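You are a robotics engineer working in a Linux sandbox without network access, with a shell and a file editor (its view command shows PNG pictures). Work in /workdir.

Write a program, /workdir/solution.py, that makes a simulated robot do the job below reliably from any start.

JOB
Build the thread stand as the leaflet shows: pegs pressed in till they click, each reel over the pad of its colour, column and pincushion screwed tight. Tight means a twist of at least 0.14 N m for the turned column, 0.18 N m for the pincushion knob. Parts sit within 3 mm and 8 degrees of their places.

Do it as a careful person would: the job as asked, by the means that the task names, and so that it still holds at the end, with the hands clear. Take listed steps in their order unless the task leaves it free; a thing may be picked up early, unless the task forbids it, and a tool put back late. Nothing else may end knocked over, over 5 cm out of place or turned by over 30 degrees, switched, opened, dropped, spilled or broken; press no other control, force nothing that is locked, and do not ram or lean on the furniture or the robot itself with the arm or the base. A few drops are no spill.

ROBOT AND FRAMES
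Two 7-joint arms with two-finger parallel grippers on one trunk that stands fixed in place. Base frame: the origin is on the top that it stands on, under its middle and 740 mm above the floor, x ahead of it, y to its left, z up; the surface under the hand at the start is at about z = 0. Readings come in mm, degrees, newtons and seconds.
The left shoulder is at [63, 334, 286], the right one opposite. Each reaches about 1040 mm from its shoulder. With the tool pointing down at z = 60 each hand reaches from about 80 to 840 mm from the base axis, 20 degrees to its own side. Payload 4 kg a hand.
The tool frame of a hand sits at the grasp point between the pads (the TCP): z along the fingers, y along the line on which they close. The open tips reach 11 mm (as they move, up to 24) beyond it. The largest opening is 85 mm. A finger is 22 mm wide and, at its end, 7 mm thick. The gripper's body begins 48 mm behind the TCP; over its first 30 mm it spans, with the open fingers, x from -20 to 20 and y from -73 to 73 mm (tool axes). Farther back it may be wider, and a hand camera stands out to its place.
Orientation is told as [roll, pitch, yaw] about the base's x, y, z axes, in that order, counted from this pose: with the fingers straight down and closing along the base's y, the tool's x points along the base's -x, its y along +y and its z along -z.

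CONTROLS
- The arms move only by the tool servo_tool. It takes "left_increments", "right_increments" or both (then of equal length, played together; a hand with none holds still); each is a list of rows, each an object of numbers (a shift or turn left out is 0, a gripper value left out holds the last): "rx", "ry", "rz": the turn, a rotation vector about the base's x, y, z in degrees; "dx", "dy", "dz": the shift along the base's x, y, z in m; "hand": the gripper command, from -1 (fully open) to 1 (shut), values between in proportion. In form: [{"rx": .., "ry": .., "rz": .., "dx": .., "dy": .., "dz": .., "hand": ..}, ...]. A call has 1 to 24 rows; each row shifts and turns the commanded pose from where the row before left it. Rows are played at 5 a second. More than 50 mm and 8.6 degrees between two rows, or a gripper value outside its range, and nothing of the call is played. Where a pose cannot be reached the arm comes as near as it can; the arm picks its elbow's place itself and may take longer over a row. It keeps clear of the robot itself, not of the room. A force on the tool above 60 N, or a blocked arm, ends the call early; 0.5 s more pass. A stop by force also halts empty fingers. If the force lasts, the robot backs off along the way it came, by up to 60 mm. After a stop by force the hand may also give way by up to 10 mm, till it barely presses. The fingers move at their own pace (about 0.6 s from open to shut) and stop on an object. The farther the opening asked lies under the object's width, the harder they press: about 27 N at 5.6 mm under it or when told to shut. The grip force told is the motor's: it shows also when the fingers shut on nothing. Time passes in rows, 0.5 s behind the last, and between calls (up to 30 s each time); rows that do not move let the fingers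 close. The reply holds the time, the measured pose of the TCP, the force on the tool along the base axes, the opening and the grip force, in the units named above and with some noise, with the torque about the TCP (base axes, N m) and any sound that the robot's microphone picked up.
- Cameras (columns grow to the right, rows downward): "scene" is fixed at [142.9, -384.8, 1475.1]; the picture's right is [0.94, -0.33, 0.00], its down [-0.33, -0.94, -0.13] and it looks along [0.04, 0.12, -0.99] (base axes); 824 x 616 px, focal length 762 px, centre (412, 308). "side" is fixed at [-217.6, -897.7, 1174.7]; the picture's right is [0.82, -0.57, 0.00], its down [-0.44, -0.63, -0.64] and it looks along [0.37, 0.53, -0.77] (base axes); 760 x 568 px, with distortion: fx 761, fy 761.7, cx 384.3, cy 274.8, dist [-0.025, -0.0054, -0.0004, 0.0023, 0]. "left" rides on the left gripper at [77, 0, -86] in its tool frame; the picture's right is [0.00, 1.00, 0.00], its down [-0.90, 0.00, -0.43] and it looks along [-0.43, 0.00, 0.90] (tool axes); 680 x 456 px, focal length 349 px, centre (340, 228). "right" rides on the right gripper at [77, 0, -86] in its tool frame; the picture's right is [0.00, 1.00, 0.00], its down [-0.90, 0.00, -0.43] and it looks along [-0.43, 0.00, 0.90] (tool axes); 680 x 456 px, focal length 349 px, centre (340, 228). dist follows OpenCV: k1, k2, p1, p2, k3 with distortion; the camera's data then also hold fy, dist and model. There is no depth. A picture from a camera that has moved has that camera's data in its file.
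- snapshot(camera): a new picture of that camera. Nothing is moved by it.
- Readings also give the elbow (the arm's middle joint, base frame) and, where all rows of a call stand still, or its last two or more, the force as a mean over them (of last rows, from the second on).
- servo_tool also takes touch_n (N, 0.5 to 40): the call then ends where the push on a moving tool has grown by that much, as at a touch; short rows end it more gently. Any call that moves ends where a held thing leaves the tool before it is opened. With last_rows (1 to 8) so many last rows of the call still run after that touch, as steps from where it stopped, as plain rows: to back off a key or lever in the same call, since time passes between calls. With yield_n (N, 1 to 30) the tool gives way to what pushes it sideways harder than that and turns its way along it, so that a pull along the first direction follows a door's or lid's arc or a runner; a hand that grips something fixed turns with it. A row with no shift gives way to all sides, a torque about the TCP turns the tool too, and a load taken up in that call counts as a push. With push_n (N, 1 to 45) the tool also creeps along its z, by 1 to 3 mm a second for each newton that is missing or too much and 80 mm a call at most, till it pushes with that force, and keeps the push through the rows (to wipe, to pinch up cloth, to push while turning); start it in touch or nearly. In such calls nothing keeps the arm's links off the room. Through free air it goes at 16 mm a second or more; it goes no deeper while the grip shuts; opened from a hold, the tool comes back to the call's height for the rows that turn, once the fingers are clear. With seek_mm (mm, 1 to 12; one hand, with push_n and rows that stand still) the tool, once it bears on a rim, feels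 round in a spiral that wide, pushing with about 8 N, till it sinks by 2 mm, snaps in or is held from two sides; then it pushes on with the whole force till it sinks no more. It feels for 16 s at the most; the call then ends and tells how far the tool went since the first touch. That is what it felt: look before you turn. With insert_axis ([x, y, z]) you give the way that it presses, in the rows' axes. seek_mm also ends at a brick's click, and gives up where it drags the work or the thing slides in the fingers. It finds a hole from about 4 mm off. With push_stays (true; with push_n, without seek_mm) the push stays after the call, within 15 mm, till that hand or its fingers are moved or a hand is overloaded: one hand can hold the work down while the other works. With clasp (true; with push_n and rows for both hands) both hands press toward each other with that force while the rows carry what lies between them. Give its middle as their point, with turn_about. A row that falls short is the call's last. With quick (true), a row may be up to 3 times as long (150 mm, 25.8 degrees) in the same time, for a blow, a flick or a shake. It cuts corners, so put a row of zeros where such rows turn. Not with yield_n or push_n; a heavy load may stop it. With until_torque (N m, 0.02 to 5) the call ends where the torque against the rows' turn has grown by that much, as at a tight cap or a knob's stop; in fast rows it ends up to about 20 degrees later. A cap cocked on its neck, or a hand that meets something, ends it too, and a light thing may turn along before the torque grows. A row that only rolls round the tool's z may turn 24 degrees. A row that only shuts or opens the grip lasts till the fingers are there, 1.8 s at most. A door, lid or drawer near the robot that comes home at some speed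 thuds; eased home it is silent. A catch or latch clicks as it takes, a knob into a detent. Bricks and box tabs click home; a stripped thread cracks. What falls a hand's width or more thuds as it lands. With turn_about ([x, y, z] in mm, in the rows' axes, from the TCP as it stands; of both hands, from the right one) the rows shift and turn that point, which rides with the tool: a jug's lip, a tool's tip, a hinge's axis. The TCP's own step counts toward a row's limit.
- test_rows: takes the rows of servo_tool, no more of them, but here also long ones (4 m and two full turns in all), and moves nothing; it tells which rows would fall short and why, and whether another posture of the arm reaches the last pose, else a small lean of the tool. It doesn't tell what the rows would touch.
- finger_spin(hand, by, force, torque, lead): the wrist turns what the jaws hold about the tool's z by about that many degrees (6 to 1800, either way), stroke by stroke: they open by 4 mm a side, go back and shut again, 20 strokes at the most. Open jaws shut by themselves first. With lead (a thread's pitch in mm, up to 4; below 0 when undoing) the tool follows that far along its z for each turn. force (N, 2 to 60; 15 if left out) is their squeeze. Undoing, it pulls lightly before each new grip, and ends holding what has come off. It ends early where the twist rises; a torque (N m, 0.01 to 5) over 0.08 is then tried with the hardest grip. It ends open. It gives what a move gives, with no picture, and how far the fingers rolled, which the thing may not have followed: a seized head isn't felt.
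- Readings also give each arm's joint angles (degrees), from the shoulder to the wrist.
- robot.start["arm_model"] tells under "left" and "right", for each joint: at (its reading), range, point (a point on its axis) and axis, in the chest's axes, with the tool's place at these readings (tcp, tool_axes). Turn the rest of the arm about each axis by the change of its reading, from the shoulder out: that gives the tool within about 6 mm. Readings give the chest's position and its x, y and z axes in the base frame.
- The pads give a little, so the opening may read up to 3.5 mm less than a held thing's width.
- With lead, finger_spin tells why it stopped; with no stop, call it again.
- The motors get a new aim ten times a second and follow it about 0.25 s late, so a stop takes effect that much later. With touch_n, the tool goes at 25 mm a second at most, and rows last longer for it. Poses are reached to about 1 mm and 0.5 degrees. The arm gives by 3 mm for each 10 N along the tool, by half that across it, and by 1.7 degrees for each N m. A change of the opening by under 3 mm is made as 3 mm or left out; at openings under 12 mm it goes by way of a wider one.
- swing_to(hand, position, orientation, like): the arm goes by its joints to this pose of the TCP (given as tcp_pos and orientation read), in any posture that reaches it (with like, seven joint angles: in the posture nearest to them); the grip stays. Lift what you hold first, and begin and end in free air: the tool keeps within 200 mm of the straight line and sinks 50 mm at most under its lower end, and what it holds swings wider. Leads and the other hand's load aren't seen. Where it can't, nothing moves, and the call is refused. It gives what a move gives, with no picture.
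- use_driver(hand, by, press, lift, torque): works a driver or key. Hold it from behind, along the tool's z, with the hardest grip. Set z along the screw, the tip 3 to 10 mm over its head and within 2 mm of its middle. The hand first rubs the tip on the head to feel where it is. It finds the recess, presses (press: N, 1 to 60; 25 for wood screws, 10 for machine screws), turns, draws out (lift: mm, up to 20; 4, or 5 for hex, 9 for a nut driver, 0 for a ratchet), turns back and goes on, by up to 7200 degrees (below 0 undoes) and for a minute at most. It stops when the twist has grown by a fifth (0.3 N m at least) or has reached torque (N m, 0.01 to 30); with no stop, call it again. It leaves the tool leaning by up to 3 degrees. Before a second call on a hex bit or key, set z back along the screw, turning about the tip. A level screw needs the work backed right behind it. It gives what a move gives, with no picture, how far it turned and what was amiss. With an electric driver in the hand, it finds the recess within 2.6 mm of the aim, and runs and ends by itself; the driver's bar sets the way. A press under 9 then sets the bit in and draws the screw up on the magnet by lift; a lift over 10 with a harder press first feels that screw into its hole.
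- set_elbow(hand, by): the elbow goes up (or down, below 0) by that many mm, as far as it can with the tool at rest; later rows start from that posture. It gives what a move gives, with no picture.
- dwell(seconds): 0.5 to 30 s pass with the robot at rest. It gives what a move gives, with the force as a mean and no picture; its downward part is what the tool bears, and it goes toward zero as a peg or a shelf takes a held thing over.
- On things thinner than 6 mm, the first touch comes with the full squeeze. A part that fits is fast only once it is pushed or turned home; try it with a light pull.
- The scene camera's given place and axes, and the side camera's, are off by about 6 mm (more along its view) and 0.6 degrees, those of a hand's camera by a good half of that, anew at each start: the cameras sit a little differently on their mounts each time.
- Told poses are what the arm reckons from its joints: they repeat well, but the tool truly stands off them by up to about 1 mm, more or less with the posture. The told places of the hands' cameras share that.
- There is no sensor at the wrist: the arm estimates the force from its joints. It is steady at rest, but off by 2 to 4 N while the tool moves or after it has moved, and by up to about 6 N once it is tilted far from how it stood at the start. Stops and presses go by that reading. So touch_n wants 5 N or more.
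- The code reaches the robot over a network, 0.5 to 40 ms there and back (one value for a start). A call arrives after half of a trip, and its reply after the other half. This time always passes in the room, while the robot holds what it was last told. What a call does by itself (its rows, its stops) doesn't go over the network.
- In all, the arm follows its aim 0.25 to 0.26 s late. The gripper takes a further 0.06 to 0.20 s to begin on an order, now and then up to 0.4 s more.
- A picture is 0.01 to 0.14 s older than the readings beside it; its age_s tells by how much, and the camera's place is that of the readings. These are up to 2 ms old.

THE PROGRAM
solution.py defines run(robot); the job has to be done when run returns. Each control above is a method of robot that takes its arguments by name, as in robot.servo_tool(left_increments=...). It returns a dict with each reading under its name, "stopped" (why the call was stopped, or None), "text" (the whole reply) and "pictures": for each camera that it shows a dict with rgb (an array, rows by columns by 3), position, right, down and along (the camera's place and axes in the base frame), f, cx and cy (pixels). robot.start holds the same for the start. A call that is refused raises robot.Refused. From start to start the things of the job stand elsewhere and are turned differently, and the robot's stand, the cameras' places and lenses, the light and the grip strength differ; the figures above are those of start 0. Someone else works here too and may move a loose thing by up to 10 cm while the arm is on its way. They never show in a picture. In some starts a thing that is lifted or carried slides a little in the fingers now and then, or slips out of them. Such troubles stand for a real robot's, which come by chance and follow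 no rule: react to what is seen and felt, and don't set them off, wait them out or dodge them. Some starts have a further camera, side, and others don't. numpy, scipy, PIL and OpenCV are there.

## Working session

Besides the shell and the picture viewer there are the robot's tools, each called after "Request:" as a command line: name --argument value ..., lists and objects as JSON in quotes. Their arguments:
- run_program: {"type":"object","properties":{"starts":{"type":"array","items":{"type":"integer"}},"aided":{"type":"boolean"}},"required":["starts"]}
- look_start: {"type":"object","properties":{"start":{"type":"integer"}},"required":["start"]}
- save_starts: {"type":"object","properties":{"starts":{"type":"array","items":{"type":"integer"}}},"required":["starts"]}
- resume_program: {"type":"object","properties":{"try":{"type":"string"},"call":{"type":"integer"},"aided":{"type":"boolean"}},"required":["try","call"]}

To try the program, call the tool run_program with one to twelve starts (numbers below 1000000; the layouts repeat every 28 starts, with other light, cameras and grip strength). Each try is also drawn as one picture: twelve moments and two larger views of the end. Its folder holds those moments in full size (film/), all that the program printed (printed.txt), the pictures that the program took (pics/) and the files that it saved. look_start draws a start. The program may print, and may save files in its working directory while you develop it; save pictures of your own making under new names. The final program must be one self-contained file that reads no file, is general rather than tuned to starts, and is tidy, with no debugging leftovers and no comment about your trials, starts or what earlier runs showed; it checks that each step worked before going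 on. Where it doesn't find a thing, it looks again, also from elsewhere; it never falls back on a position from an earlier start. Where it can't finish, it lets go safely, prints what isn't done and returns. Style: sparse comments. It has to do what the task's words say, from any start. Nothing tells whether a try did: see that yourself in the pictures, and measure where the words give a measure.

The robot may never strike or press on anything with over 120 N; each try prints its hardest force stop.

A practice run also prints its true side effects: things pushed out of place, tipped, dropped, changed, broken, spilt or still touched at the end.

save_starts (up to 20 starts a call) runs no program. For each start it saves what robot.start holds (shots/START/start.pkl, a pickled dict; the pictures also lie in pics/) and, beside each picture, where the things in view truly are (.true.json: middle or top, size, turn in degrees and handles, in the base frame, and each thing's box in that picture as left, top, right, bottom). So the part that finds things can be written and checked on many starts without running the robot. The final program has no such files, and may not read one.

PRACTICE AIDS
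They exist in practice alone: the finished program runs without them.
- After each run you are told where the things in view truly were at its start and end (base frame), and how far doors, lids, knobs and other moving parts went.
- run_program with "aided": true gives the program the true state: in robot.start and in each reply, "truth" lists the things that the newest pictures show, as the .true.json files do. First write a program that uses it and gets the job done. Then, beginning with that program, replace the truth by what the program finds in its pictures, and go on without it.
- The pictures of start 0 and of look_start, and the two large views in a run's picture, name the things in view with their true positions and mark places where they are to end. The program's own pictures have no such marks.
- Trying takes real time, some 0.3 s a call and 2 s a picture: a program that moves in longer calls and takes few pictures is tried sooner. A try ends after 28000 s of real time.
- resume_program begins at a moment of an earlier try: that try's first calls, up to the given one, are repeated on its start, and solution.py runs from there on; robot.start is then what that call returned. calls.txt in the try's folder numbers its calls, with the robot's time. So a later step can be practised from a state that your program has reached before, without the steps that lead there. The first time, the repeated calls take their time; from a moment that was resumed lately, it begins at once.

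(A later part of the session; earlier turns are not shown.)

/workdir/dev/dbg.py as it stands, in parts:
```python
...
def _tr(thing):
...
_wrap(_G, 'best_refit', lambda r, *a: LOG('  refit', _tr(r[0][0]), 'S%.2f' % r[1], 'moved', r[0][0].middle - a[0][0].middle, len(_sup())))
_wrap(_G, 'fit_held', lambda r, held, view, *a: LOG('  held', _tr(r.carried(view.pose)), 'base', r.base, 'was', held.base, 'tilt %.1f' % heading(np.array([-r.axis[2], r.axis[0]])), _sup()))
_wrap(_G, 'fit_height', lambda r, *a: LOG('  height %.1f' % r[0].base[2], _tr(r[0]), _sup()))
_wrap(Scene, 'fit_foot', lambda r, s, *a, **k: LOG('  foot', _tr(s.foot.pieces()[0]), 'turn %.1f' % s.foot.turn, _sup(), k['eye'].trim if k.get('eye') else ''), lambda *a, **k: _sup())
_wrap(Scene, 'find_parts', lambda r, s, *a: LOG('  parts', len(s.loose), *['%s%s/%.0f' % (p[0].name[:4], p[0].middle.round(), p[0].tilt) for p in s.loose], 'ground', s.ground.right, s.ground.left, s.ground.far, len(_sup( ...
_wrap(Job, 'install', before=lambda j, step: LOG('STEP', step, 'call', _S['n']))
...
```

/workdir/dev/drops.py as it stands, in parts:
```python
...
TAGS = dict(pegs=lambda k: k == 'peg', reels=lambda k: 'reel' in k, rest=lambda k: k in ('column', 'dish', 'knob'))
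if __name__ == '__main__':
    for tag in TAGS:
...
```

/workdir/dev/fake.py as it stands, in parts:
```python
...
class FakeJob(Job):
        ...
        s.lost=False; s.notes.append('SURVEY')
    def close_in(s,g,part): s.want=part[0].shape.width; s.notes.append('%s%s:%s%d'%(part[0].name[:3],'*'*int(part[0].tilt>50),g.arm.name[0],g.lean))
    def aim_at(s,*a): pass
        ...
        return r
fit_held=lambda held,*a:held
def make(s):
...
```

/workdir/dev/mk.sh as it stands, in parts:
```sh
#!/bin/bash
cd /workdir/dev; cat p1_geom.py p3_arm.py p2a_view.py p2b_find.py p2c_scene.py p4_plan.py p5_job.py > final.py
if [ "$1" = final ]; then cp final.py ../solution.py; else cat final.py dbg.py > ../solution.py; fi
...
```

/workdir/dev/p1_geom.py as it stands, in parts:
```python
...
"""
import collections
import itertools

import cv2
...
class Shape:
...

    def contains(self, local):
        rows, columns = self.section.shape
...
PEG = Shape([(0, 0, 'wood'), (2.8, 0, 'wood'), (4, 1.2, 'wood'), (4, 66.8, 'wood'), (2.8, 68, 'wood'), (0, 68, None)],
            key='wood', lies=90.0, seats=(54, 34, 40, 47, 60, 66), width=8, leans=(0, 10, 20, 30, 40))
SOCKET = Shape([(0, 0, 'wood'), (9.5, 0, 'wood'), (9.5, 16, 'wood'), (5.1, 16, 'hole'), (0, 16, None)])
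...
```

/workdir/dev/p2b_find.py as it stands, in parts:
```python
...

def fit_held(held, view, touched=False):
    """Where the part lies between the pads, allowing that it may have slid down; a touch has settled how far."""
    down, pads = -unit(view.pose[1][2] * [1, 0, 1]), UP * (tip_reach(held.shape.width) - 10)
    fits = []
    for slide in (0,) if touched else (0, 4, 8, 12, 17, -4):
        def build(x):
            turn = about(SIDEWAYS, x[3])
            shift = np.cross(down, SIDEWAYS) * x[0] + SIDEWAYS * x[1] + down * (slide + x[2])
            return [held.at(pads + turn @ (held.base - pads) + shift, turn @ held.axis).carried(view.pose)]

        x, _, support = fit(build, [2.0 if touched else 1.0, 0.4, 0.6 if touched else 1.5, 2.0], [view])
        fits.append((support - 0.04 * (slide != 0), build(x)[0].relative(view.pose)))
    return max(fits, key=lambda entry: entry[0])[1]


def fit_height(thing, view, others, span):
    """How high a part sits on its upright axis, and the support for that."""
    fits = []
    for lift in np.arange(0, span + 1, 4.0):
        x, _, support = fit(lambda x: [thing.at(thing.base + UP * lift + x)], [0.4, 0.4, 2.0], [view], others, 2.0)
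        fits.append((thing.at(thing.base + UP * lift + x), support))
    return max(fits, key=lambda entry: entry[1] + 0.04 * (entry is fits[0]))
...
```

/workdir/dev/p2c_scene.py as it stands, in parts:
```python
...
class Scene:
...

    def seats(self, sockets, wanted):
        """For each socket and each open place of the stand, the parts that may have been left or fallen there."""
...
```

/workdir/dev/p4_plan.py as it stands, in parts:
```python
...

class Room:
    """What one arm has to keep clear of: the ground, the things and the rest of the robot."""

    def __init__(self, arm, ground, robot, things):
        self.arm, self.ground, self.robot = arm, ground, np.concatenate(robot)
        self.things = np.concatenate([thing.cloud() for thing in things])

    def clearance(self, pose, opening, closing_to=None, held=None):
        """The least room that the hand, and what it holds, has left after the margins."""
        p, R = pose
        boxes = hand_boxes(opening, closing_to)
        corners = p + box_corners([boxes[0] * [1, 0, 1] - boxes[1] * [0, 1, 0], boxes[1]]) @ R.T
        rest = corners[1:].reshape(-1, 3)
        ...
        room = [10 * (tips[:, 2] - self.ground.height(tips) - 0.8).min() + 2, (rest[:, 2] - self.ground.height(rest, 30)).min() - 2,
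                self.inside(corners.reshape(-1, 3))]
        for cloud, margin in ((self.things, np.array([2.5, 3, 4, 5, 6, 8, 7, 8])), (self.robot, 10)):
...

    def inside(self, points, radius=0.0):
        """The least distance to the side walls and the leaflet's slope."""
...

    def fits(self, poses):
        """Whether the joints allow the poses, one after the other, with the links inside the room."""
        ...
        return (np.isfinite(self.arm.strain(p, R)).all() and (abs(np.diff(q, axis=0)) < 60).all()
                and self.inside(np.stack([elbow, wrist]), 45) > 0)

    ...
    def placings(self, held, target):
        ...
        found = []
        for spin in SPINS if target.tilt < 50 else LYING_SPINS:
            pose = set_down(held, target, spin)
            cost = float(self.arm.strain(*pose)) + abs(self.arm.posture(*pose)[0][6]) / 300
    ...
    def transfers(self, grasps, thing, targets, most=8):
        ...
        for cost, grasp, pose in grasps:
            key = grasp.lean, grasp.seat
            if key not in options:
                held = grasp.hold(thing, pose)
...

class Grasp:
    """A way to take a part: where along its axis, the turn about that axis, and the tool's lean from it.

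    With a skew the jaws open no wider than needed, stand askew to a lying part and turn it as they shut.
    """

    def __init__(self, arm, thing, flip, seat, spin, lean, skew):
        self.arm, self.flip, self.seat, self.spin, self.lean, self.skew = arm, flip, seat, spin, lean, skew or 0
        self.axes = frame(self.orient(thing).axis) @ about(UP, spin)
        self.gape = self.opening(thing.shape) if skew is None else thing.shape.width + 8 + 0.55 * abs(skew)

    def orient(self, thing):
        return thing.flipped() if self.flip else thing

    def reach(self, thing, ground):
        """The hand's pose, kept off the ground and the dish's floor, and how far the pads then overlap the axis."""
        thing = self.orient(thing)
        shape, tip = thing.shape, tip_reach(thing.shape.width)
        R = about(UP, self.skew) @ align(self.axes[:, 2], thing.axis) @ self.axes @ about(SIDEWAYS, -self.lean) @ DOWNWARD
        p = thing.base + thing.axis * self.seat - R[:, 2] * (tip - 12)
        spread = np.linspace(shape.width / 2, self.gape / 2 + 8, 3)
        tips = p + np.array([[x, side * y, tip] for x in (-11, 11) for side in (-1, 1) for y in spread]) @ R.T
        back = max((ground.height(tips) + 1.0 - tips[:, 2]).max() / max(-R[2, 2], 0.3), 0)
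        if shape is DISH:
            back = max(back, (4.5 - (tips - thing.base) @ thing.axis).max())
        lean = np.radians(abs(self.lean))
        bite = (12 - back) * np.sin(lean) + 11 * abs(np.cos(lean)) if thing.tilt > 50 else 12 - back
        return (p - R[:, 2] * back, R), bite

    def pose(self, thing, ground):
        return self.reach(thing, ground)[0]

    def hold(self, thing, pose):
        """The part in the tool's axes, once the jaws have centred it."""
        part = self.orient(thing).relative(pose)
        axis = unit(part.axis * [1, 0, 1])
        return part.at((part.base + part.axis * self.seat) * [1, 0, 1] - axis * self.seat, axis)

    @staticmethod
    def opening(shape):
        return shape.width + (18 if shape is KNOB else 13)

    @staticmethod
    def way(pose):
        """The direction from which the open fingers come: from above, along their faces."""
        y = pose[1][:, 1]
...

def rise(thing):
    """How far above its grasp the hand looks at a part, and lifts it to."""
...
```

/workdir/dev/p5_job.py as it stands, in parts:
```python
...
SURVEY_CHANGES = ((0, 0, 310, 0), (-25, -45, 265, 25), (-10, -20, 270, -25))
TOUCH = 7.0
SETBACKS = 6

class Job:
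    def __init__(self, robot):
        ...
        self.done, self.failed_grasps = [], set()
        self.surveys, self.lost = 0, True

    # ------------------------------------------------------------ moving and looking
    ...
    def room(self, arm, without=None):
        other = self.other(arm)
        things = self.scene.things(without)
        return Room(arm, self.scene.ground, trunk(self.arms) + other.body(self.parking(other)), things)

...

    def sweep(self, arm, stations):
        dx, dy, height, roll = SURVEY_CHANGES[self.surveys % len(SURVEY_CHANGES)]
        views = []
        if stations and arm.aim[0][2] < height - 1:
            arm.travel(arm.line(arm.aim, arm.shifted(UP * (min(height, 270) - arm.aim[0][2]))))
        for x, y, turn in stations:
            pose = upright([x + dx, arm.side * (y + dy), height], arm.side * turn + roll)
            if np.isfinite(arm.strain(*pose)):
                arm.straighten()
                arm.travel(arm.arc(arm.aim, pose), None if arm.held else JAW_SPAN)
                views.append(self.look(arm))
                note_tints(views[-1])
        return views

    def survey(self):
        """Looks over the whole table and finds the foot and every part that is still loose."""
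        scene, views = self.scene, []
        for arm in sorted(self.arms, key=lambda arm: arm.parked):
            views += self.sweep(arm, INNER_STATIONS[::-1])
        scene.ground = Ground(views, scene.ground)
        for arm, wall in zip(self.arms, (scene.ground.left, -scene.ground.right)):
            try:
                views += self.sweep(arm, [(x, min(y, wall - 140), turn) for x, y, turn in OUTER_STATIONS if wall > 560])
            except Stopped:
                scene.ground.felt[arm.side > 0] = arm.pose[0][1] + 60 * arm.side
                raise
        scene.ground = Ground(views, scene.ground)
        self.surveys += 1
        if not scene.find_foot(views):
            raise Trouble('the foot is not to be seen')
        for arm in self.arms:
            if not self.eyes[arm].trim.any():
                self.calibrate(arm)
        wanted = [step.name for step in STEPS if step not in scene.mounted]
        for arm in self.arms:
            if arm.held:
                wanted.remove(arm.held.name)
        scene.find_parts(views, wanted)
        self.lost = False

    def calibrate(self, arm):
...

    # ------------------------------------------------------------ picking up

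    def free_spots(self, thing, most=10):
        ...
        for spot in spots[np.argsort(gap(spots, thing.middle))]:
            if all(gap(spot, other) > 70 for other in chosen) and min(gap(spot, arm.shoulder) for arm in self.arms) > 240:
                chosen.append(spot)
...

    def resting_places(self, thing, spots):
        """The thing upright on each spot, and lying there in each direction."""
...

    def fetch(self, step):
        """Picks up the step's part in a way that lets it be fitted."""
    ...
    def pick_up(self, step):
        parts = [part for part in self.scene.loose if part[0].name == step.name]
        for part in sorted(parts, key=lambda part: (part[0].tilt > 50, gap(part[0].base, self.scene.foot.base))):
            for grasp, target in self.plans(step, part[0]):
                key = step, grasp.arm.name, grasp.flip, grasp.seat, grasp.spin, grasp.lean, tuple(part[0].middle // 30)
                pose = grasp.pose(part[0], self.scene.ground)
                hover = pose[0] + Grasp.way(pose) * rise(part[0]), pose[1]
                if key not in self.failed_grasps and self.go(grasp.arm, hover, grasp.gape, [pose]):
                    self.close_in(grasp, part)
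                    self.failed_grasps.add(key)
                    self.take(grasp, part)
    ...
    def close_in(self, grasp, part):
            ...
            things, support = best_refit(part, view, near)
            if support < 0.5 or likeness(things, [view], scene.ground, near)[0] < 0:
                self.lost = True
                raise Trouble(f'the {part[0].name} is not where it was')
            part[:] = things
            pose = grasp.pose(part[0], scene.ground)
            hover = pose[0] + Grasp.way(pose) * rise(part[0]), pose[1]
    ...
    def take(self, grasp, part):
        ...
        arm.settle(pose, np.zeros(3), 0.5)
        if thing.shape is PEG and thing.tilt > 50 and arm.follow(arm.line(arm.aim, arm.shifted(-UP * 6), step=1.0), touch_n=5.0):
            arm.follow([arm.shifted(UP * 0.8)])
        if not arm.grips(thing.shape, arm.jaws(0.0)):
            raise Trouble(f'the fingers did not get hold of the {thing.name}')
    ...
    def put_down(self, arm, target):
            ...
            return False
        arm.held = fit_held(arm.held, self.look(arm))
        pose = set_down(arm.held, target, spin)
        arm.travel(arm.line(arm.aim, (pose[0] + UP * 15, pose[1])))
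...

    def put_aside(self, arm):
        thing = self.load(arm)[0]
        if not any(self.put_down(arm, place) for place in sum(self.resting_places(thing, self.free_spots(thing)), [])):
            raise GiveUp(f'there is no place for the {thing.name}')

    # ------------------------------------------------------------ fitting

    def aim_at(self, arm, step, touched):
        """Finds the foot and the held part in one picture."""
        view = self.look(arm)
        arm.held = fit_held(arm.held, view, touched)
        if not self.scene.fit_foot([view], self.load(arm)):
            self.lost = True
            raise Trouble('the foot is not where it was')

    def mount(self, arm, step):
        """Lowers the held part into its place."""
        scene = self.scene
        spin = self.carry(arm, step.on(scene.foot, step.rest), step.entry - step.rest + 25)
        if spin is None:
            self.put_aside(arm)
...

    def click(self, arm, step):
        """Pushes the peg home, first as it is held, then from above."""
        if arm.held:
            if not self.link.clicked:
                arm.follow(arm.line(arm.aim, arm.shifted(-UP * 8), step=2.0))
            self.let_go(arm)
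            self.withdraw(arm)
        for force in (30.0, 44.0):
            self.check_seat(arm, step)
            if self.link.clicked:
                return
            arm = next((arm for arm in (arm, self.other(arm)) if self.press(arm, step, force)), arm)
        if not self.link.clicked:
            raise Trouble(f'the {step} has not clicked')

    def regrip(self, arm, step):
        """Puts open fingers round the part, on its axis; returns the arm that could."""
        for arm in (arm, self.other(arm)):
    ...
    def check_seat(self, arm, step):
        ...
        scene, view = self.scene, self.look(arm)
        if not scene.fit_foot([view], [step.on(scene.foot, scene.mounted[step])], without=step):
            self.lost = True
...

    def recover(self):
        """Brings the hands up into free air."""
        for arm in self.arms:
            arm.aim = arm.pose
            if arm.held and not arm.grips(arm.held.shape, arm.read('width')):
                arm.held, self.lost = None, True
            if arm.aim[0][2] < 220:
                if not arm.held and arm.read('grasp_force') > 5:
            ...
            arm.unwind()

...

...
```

```bash
cd /workdir/dev; python - <<'E'
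def sub(f, pairs):
    s=open(f).read()
    for a,b in pairs:
        assert s.count(a)==1,(f,a,s.count(a))
        s=s.replace(a,b)
    open(f,'w').write(s)
def between(f,a,b,new):
    s=open(f).read(); i=s.index(a); j=s.index(b,i) if b else len(s); open(f,'w').write(s[:i]+new+s[j:])
sub('p1_geom.py',[("seats=(54, 34, 40, 47, 60, 66)","seats=(54, 34, 41, 47, 61)")])
between('p2b_find.py','def fit_held(','def fit_height(','''def fit_held(held, view, touched=False):
    """Where the part lies between the pads, and the support for that; a touch has settled how far it has slid."""
    down, pads = -unit(view.pose[1][2] * [1, 0, 1]), UP * (tip_reach(held.shape.width) - 10)

    def fitted(slide, tilt):
        def build(x):
            turn = about(SIDEWAYS, tilt + x[3])
            shift = np.cross(down, SIDEWAYS) * x[0] + SIDEWAYS * x[1] + down * (slide + x[2])
            return [held.at(pads + turn @ (held.base - pads) + shift, turn @ held.axis).carried(view.pose)]

        x, _, support = fit(build, [2.0 if touched else 1.0, 0.4, 0.6 if touched else 1.5, 2.0], [view])
        return build(x)[0].relative(view.pose), support - 0.04 * (slide != 0) - 0.04 * (slide < -4) - 0.04 * (tilt != 0)

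    fits = []
    for tilt in (0, 6, -6, 12, -12, 20, -20):
        if all(support < 0.7 for _, support in fits):
            fits += [fitted(slide, tilt) for slide in ((0,) if touched else (0, 4, 8, 12, 17, -4, -8, -12))]
    return max(fits, key=lambda entry: entry[1])


''')
between('p2c_scene.py','    def seats(',None,'''    def open_steps(self):
        """The steps of the first unfinished stage whose parts are not on the stand."""
        return next(filter(None, ([step for step in stage if step not in self.mounted] for stage in STAGES)), [])

    def seats(self, sockets, wanted):
        """For each socket and each open place of the stand, the parts that may stand in it."""
        yield from ([[Thing('peg', PEG, socket.base), socket]] for socket in sockets if 'peg' in wanted)
        shapes = {step.name: step.shape for step in self.open_steps()}
        for step in self.open_steps():
            yield [[Thing(name, shape, step.on(self.foot, step.rest + (shape is PEG)).base)] for name, shape in shapes.items()]

    def find_parts(self, views, wanted):
        """Looks for the loose parts of the wanted names, the plainly placed ones first; returns their sightings."""
        sockets = self.sockets + [socket for part in self.loose for socket in part[1:]]
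        found, known, wanted, ground = [], self.stand(), list(wanted), self.ground

        def keep(new):
            for sighting in list(new):
                if sighting.part.name in wanted:
                    wanted.remove(sighting.part.name)
                    found.append(sighting)
                    known.extend(sighting.things)
                    explain(sighting.things, views, ground)

        for view in views:
            view.odds = None
        for options in self.seats(sockets, wanted):
            chosen, near = surroundings(options[0][0].top, views, known)
            there = [Sighting(things, chosen, ground, near, seated=True) for things in options if chosen]
            keep(sighting for sighting in sorted(there, key=lambda sighting: -sighting.like)[:1] if sighting.clear)
        explain(self.stand() + sockets, views, ground)
        for thorough in (False, True):
            for name, shape in (('dish', DISH), ('knob', KNOB), ('column', COLUMN)):
                keep(sightings(name, shape, views, ground, known, 3 if thorough else 6, thorough) if name in wanted else [])
            keep(sort_reels([c for c in COLOURS if c + ' reel' in wanted], views, ground, known, thorough))
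            for _ in range(wanted.count('peg') if thorough else int('peg' in wanted)):
                pegs = sightings('peg', PEG, views, ground, known, 4 if thorough else 10, thorough)
                keep(pegs[:1] if thorough else pegs)
        self.loose = [sighting.things for sighting in found]
        self.sockets = [socket for socket in sockets if all(gap(socket.base, t.base) > 15 for t in known if t.shape is SOCKET)]
        return found

    def adopt(self):
        """Counts a loose part that stands in its own place as put there; a peg is fitted anew, for its click."""
        for step, part in itertools.product(self.open_steps(), list(self.loose)):
            thing = part[0]
            if (thing.name == step.name and step.shape is not PEG and thing.tilt < 8
                    and gap(thing.base, self.foot.place(step.pad)) < 4 and thing.base[2] < max(step.entry - 3, step.rest + 3)):
                self.mounted[step] = max(thing.base[2], step.home)
                self.loose.remove(part)

    def on_foot(self, thing):
        return gap(thing.cloud(), self.foot.base).min() < FOOT_RADIUS - 5
''')
sub('p4_plan.py',[("""        self.things = np.concatenate([thing.cloud() for thing in things])
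""","""        # Lowered a little, so that fingertips may come close over what a part lies on.
        self.things = np.concatenate([thing.cloud() for thing in things]) - UP * 1.7
""")])
between('p4_plan.py','    def reach(','    def pose(','''    def reach(self, thing, ground):
        """The hand's pose, kept off what the part rests on, and how far the pads then reach past its axis or seat."""
        thing = self.orient(thing)
        shape, tip = thing.shape, tip_reach(thing.shape.width)
        R = about(UP, self.skew) @ align(self.axes[:, 2], thing.axis) @ self.axes @ about(SIDEWAYS, -self.lean) @ DOWNWARD
        seat = thing.base + thing.axis * self.seat
        p = seat - R[:, 2] * (tip - 12)
        spread = np.linspace(shape.width / 2, self.gape / 2 + 8, 3)
        tips = p + np.array([[[[x, side * y, tip] for x in (-11, 11)] for side in (-1, 1)] for y in spread]) @ R.T
        if thing.tilt > 50 and shape is not DISH:
            lift = max((np.maximum(ground.height(tips), seat[2] - shape.width / 2) + 1.0 - tips[..., 2]).max(), 0)
            return (p + UP * lift, R), seat[2] - tips[0, :, :, 2].min(1).max() - lift
        back = max((ground.height(tips) + 1.0 - tips[..., 2]).max() / max(-R[2, 2], 0.3), 0)
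        if shape is DISH:
            back = max(back, (4.5 - (tips - thing.base) @ thing.axis).max())
        return (p - R[:, 2] * back, R), 12 - back

''')
between('p5_job.py','    def sweep(','    # ------------------------------------------------------------ picking up','''    def sweep(self, arm, stations):
        dx, dy, height, roll = SURVEY_CHANGES[self.surveys % len(SURVEY_CHANGES)]
        views = []
        for x, y, turn in stations:
            pose = upright([x + dx, arm.side * (y + dy), height], arm.side * turn + roll)
            if np.isfinite(arm.strain(*pose)):
                arm.straighten()
                if self.scene.foot and arm.aim[0][2] < 250:
                    arm.travel(self.route(arm, pose) or arm.arc(arm.aim, pose))
                arm.travel(arm.arc(arm.aim, pose), None if arm.held else JAW_SPAN)
                views.append(self.look(arm))
                note_tints(views[-1])
        return views

    def look_round(self, arm, point):
        """Close views of a place, with the hand turned three ways."""
        views, outward = [], heading(point - arm.shoulder)
        for roll, height in ((0, 230), (-75, 170), (75, 155)):
            for out, lift in itertools.product((10, 45, 80, -50), (0, 70)):
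                pose = upright(point * [1, 1, 0] + out * flat(outward) + UP * (height + lift), outward + roll)
                if np.isfinite(arm.strain(*pose)) and self.go(arm, pose, None if arm.held else JAW_SPAN):
                    views.append(self.look(arm))
                    break
        return views

    def survey(self):
        """Looks over the whole table and finds the foot and every part that is still loose."""
        scene, views = self.scene, []
        for arm in sorted(self.arms, key=lambda arm: arm.parked):
            views += self.sweep(arm, INNER_STATIONS[::-1])
        scene.ground = Ground(views, scene.ground)
        for arm, wall in zip(self.arms, (scene.ground.left, -scene.ground.right)):
            try:
                views += self.sweep(arm, [(x, min(y, wall - 140), turn) for x, y, turn in OUTER_STATIONS if wall > 560])
            except Stopped:
                scene.ground.felt[arm.side > 0] = arm.pose[0][1] + 60 * arm.side
                raise
        scene.ground = Ground(views, scene.ground)
        self.surveys += 1
        if not scene.find_foot(views):
            raise Trouble('the foot is not to be seen')
        for arm in self.arms:
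            if not self.eyes[arm].trim.any():
                self.calibrate(arm)
        self.find_parts(views)
        self.lost = False

    def find_parts(self, views):
        """Finds the loose parts, and looks closer where those needed next are doubtful or may be hidden."""
        scene, visited = self.scene, []
        wanted = [step.name for step in STEPS if step not in scene.mounted]
        for arm in self.arms:
            if arm.held:
                wanted.remove(arm.held.name)
        needed = [name for name in wanted if name in [step.name for step in scene.open_steps()]]
        for _ in range(3):
            found = [sighting for sighting in scene.find_parts(views, wanted) if sighting.part.name in needed]
            places = [sighting.part.middle for sighting in found if not sighting.clear and sighting.support < 0.78]
            if len(found) < len(needed):
                places += [scene.foot.base, *self.last_seen]
            count = len(views)
            for place in places:
                if all(gap(place, earlier) > 70 for earlier in visited):
                    visited.append(place)
                    arms = sorted(self.arms, key=lambda arm: abs(gap(place, arm.shoulder) - 430))
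                    views += self.look_round(arms[0], place) or self.look_round(arms[1], place)
            if len(views) == count:
                break
        scene.adopt()

    def calibrate(self, arm):
        """Learns how the hand's camera sits, from close views of the foot."""
        views, eye = self.look_round(arm, self.scene.foot.base), self.eyes[arm]
        for slack in (7.0, 2.0):
            foot, support, trim = self.scene.fitted_foot(self.scene.foot, views, slack=slack, trimmed=True)
            if len(views) < 2 or support < 0.5:
                eye.trim = np.zeros(6)
                raise Trouble(f'the {arm.name} camera could not be checked on the foot')
            self.scene.foot, eye.trim = foot, eye.trim + trim

''')
sub('p5_job.py',[
("        self.surveys, self.lost = 0, True\n","        self.surveys, self.lost, self.last_seen = 0, True, []\n"),
("SETBACKS = 6","SETBACKS = 10"),
("min(gap(spot, arm.shoulder) for arm in self.arms) > 240","min(gap(spot, arm.shoulder) for arm in self.arms) > 280"),
("key=lambda part: (part[0].tilt > 50, gap(part[0].base, self.scene.foot.base))):\n",
 "key=lambda part: (not scene.on_foot(part[0]), part[0].tilt > 50, gap(part[0].base, scene.foot.base))):\n"),
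("        parts = [part for part in self.scene.loose if part[0].name == step.name]\n","        scene = self.scene\n        parts = [part for part in scene.loose if part[0].name == step.name]\n"),
("pose = grasp.pose(part[0], self.scene.ground)","pose = grasp.pose(part[0], scene.ground)"),
("                    self.close_in(grasp, part)\n","                    self.last_seen = [part[0].middle]\n                    self.close_in(grasp, part)\n"),
("            if support < 0.5 or likeness(things, [view], scene.ground, near)[0] < 0:\n",
 "            if support < (0.6 if part[0].shape is PEG else 0.5) or likeness(things[:1], [view], scene.ground, near + things[1:])[0] < 0:\n"),
("arm.follow(arm.line(arm.aim, arm.shifted(-UP * 6), step=1.0), touch_n=5.0):\n            arm.follow([arm.shifted(UP * 0.8)])","arm.follow(arm.line(arm.aim, arm.shifted(-UP * 3), step=0.5), touch_n=5.0):\n            arm.follow([arm.shifted(UP * 0.8)])"),
("        arm.held = fit_held(arm.held, self.look(arm))\n        pose = set_down","        held, support = fit_held(arm.held, self.look(arm))\n        arm.held = held if support > 0.5 else arm.held\n        pose = set_down"),
("""        arm.held = fit_held(arm.held, view, touched)
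        if not self.scene.fit_foot([view], self.load(arm)):
            self.lost = True
""","""        arm.held, support = fit_held(arm.held, view, touched)
        if support < 0.5:
            self.put_aside(arm)
            raise Trouble(f'the {step.name} lay askew in the fingers')
        if not self.scene.fit_foot(view, self.load(arm)):
            self.lost = True
"""),
("scene.fit_foot([view], [step.on(scene.foot, scene.mounted[step])], without=step)","scene.fit_foot(view, [step.on(scene.foot, scene.mounted[step])], without=step)"),
])
between('p5_job.py','    def resting_places(','    def fetch(','''    def resting_places(self, thing, spots, drop=3.0):
        """The thing upright on each spot, and lying just over it in each direction."""
        stood = [thing.at(spot, UP) for spot in spots if thing.shape is not PEG]
        laid = [lying(thing.name, thing.shape, turn) for turn in np.arange(0, 360, 45.0) if thing.shape.lies]
        return stood, [part.at(part.base + spot + UP * drop) for spot in spots for part in laid]

    def plans(self, step, thing):
        """Grasps with their targets: None for the stand, else a place from which the part can be taken better."""
        rooms = [self.room(arm, thing) for arm in self.arms]
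        shape = thing.shape

        def leans(thing):
            return (30, 45, 60) if thing.tilt > 50 and shape.lies else shape.leans

        def grasps(thing):
            return [room.grasps(thing, leans(thing), shape.seats[:1]) for room in rooms]

        def transfers(grasps, thing, targets):
            found = [(cost + 0.5 * grasp.arm.parked, grasp, target)
                     for room, free in zip(rooms, grasps) for cost, grasp, target in room.transfers(free, thing, targets)]
            return [entry[1:] for entry in sorted(found, key=lambda entry: entry[0])]

        def direct(grasps, thing):
            found = [] if shape is KNOB and thing.tilt > 50 else transfers(grasps, thing, [step.on(self.scene.foot, step.rest)])
            return [(grasp, None) for grasp, _ in found]

        usual = grasps(thing)
        yield from direct(usual, thing)
        stood, laid = self.resting_places(thing, self.free_spots(thing))
        stood = [place for place in stood if direct(grasps(place), place)]
        yield from transfers(usual, thing, stood)
        if thing.tilt > 50:
            tight = [room.grasps(thing, (30, 45, 60, 75, 90, 120), shape.seats, (0, -18, 18, -34, 34)) for room in rooms]
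        else:
            tight = [room.grasps(thing, shape.leans, shape.seats, (0,)) for room in rooms]
            yield from direct(tight, thing) + transfers(tight, thing, stood)
        for place in laid if any(tight) else []:
            then = grasps(place)
            if direct(then, place) or transfers(then, place, stood[:3]):
                yield from transfers(tight, thing, [place])

''')
between('p5_job.py','    def put_aside(','    # ------------------------------------------------------------ fitting','''    def put_aside(self, arm):
        """Gets rid of the held part: on a free place if there is a way to one, else on what lies below it."""
        thing = self.load(arm)[0]
        for drop in (3.0, 9.0, 18.0):
            if any(self.put_down(arm, place) for place in sum(self.resting_places(thing, self.free_spots(thing), drop), [])):
                return
        arm.follow(arm.line(arm.aim, arm.shifted(-UP * thing.cloud()[:, 2].min()), step=5.0), touch_n=5.0)
        self.let_go(arm)
        self.lost = True
        self.withdraw(arm)

''')
between('p5_job.py','    def click(','    def regrip(','''    def click(self, arm, step):
        """Pushes the peg home, first as it is held, then from above."""
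        if arm.held:
            if not self.link.clicked:
                arm.follow(arm.line(arm.aim, arm.shifted(-UP * 8), step=2.0))
            self.let_go(arm)
            self.withdraw(arm)
        for force in (30.0, 44.0, 44.0):
            if not self.link.clicked:
                self.check_seat(arm, step)
                arm = next((arm for arm in (arm, self.other(arm)) if self.press(arm, step, force)), arm)
        if not self.link.clicked:
            del self.scene.mounted[step]
            self.lost = True
            raise Trouble(f'the {step} has not clicked')

''')
between('p5_job.py','    def recover(','    def finish(','''    def recover(self):
        """Brings the hands up into free air, as far as they reach."""
        for arm in self.arms:
            arm.aim = arm.pose
            if arm.held and not arm.grips(arm.held.shape, arm.read('width')):
                arm.held, self.lost = None, True
                self.last_seen.append(arm.aim[0])
            if arm.aim[0][2] < 220:
                if not arm.held and arm.read('grasp_force') > 5:
                    arm.jaws(min(float(arm.read('width')) + 12, JAW_SPAN))
                lifts = [arm.shifted(Grasp.way(arm.aim) * s) for s in np.linspace(0, min(220 - arm.aim[0][2], 110), 12)]
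                top = next((pose for pose in lifts[::-1] if np.isfinite(arm.strain(*pose))), lifts[5])
                arm.follow(arm.line(arm.aim, top, step=25.0) + [top])
                arm.aim = arm.pose
            arm.unwind()

    def next_step(self, queue):
        """A step that is under way, else one whose part has come to lie on the foot, else the first."""
        held = [arm.held.name for arm in self.arms if arm.held]
        in_the_way = [part[0].name for part in self.scene.loose if self.scene.on_foot(part[0])]
        return max(queue, key=lambda step: (step in self.scene.mounted, step.name in held, step.name in in_the_way))

    def build(self):
        self.unfold()
        for stage in STAGES:
            queue, setbacks = list(stage), 0
            while queue:
                step = queue[0]
                try:
                    if self.lost:
                        self.survey()
                    step = self.next_step(queue)
                    self.install(step)
                    self.done.append(step)
                    self.surveys = setbacks = 0
                    queue.remove(step)
                except (Trouble, self.link.robot.Refused) as trouble:
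                    print(f'Setback: {trouble}.')
                    self.recover()
                    setbacks += 1
                    if setbacks > SETBACKS:
                        raise GiveUp(f'the {step} could not be fitted')
                    queue.append(queue.pop(queue.index(step)))

''')
# dev tools
sub('dbg.py',[("LOG('  held', _tr(r.carried(view.pose)), 'base', r.base, 'was', held.base, 'tilt %.1f' % heading(np.array([-r.axis[2], r.axis[0]])), _sup()))","LOG('  held', _tr(r[0].carried(view.pose)), 'base', r[0].base, 'was', held.base, 'tilt %.1f' % heading(np.array([-r[0].axis[2], r[0].axis[0]])), 'S%.2f' % r[1], len(_sup())))"),
("_sup(), k['eye'].trim if k.get('eye') else ''), lambda *a, **k: _sup())","_sup()), lambda *a, **k: _sup())\n_wrap(Scene, 'find_foot', lambda r, s, *a, **k: LOG('  foot found', r, r and _tr(s.foot.pieces()[0]), _sup()), lambda *a, **k: _sup())\n_wrap(Job, 'calibrate', lambda r, j, arm: LOG('  trim', arm.name, j.eyes[arm].trim, _sup()))"),
("*['%s%s/%.0f' % (p[0].name[:4], p[0].middle.round(), p[0].tilt) for p in s.loose]","*['%s%s/%.0f%s' % (p.part.name[:3], p.part.middle.round().astype(int).tolist(), p.part.tilt, '' if p.clear else '?%.2f' % p.support) for p in r[::-1]]")])
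sub('fake.py',[("fit_held=lambda held,*a:held","fit_held=lambda held,*a:(held,1)")])
E
cat > t25.py <<'E'
exec(open('drops.py').read().split("if __name__")[0]); _load=load
if not os.path.exists('dropped.pkl'):
    out=[]
    for tag in TAGS:
        for s in range(88,100):
            sc,views,wide,T,dr=load(s,tag); sc.find_parts(views,[st.name for st in STEPS if st not in sc.mounted])
            out.append((s,tag,dict(sc.ground.__dict__),(sc.foot.base,sc.foot.turn),[STEPS.index(x) for x in sc.mounted],[x.base for x in sc.sockets],[[(t.name,t.base,t.axis) for t in p] for p in sc.loose]))
    pickle.dump(out,open('dropped.pkl','wb'))
E
cat > t26.py <<'E'
exec(open('fake.py').read().split("if __name__")[0])
SH={s.name:s.shape for s in STEPS}; SH['socket']=SOCKET
sel=sys.argv[2].split(',') if len(sys.argv)>2 else None
for s,tag,g,foot,mounted,sockets,loose in pickle.load(open('dropped.pkl','rb')):
    if tag not in sys.argv[1] or (sel and str(s) not in sel): continue
    stage={'pegs':STAGES[0],'reels':STAGES[1],'rest':STEPS[10:]}[tag]; names={x.name for x in stage}; res=[]
    for k,p in enumerate(loose):
        if p[0][0] not in names: continue
        j=make(s%28); sc=j.scene; sc.ground.__dict__.update(g); sc.foot=Foot(*foot)
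        parts=[[Thing(n,SH[n],b,a) for n,b,a in q] for q in loose]; me=parts[k]; th=me[0]
        if th.tilt<4 and not sc.on_foot(th): continue
        sc.sockets=[Thing('socket',SOCKET,b) for b in sockets]
        if tag=='pegs':
            sc.mounted={STEPS[i]:STEPS[i].home for i in mounted}; step=next(x for x in stage if x not in sc.mounted)
            sc.loose=[me]+[q for q in parts if q[0].shape is not PEG]
        else:
            step=next(x for x in stage if x.name==th.name); i=STEPS.index(step); before=STEPS[:5] if tag=='reels' else STEPS[:i]
            sc.mounted={x:x.home for x in before}; sc.loose=[me]+[q for q in parts if q[0].name not in names and q[0].name not in [x.name for x in before]]
            sc.sockets+=[x for q in parts for x in q[1:]]
        t0=time.time(); j.notes=[]
        try: j.install(step); r=''
        except (Trouble,GiveUp) as e: r=' FAIL '+str(e)[-14:]+str(th.middle.round())
        res.append('%s/%.0f%s %s%s %.0fs'%(th.name[:3],th.tilt,'F'*int(sc.on_foot(th)),' '.join(n.split(':')[-1] for n in j.notes)[:60],r,time.time()-t0))
    print(s,' | '.join(res),flush=True)
E
export OMP_NUM_THREADS=1 OPENBLAS_NUM_THREADS=1; ./mk.sh; timeout 570 python t25.py; ls -la dropped.pkl
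```

```text
1961 ../solution.pyls: cannot access 'dropped.pkl': No such file or directory
```

```bash
cd /workdir/dev; export OMP_NUM_THREADS=1 OPENBLAS_NUM_THREADS=1; cat > t25.py <<'E'
exec(open('drops.py').read().split("if __name__")[0])
def one(k):
    tag,s=k; sc,views,wide,T,dr=load(s,tag); sc.find_parts(views,[st.name for st in STEPS if st not in sc.mounted])
    return (s,tag,dict(sc.ground.__dict__),(sc.foot.base,sc.foot.turn),[STEPS.index(x) for x in sc.mounted],[x.base for x in sc.sockets],[[(t.name,t.base,t.axis) for t in p] for p in sc.loose])
import multiprocessing as mp
with mp.Pool(2) as P: out=P.map(one,[(t,s) for t in TAGS for s in range(88,100)],1)
pickle.dump(out,open('dropped.pkl','wb'))
E
time python t25.py; (python t26.py pegs > o1 2>&1 & python t26.py reels,rest > o2 2>&1; wait); cat o1; echo; cat o2
```

```text
Still running in the background as job /tmp/bash_jobs.1000/d43dba30384e (pid 6244).
real	6m40.980s
user	12m51.690s
sys	0m7.704s
```

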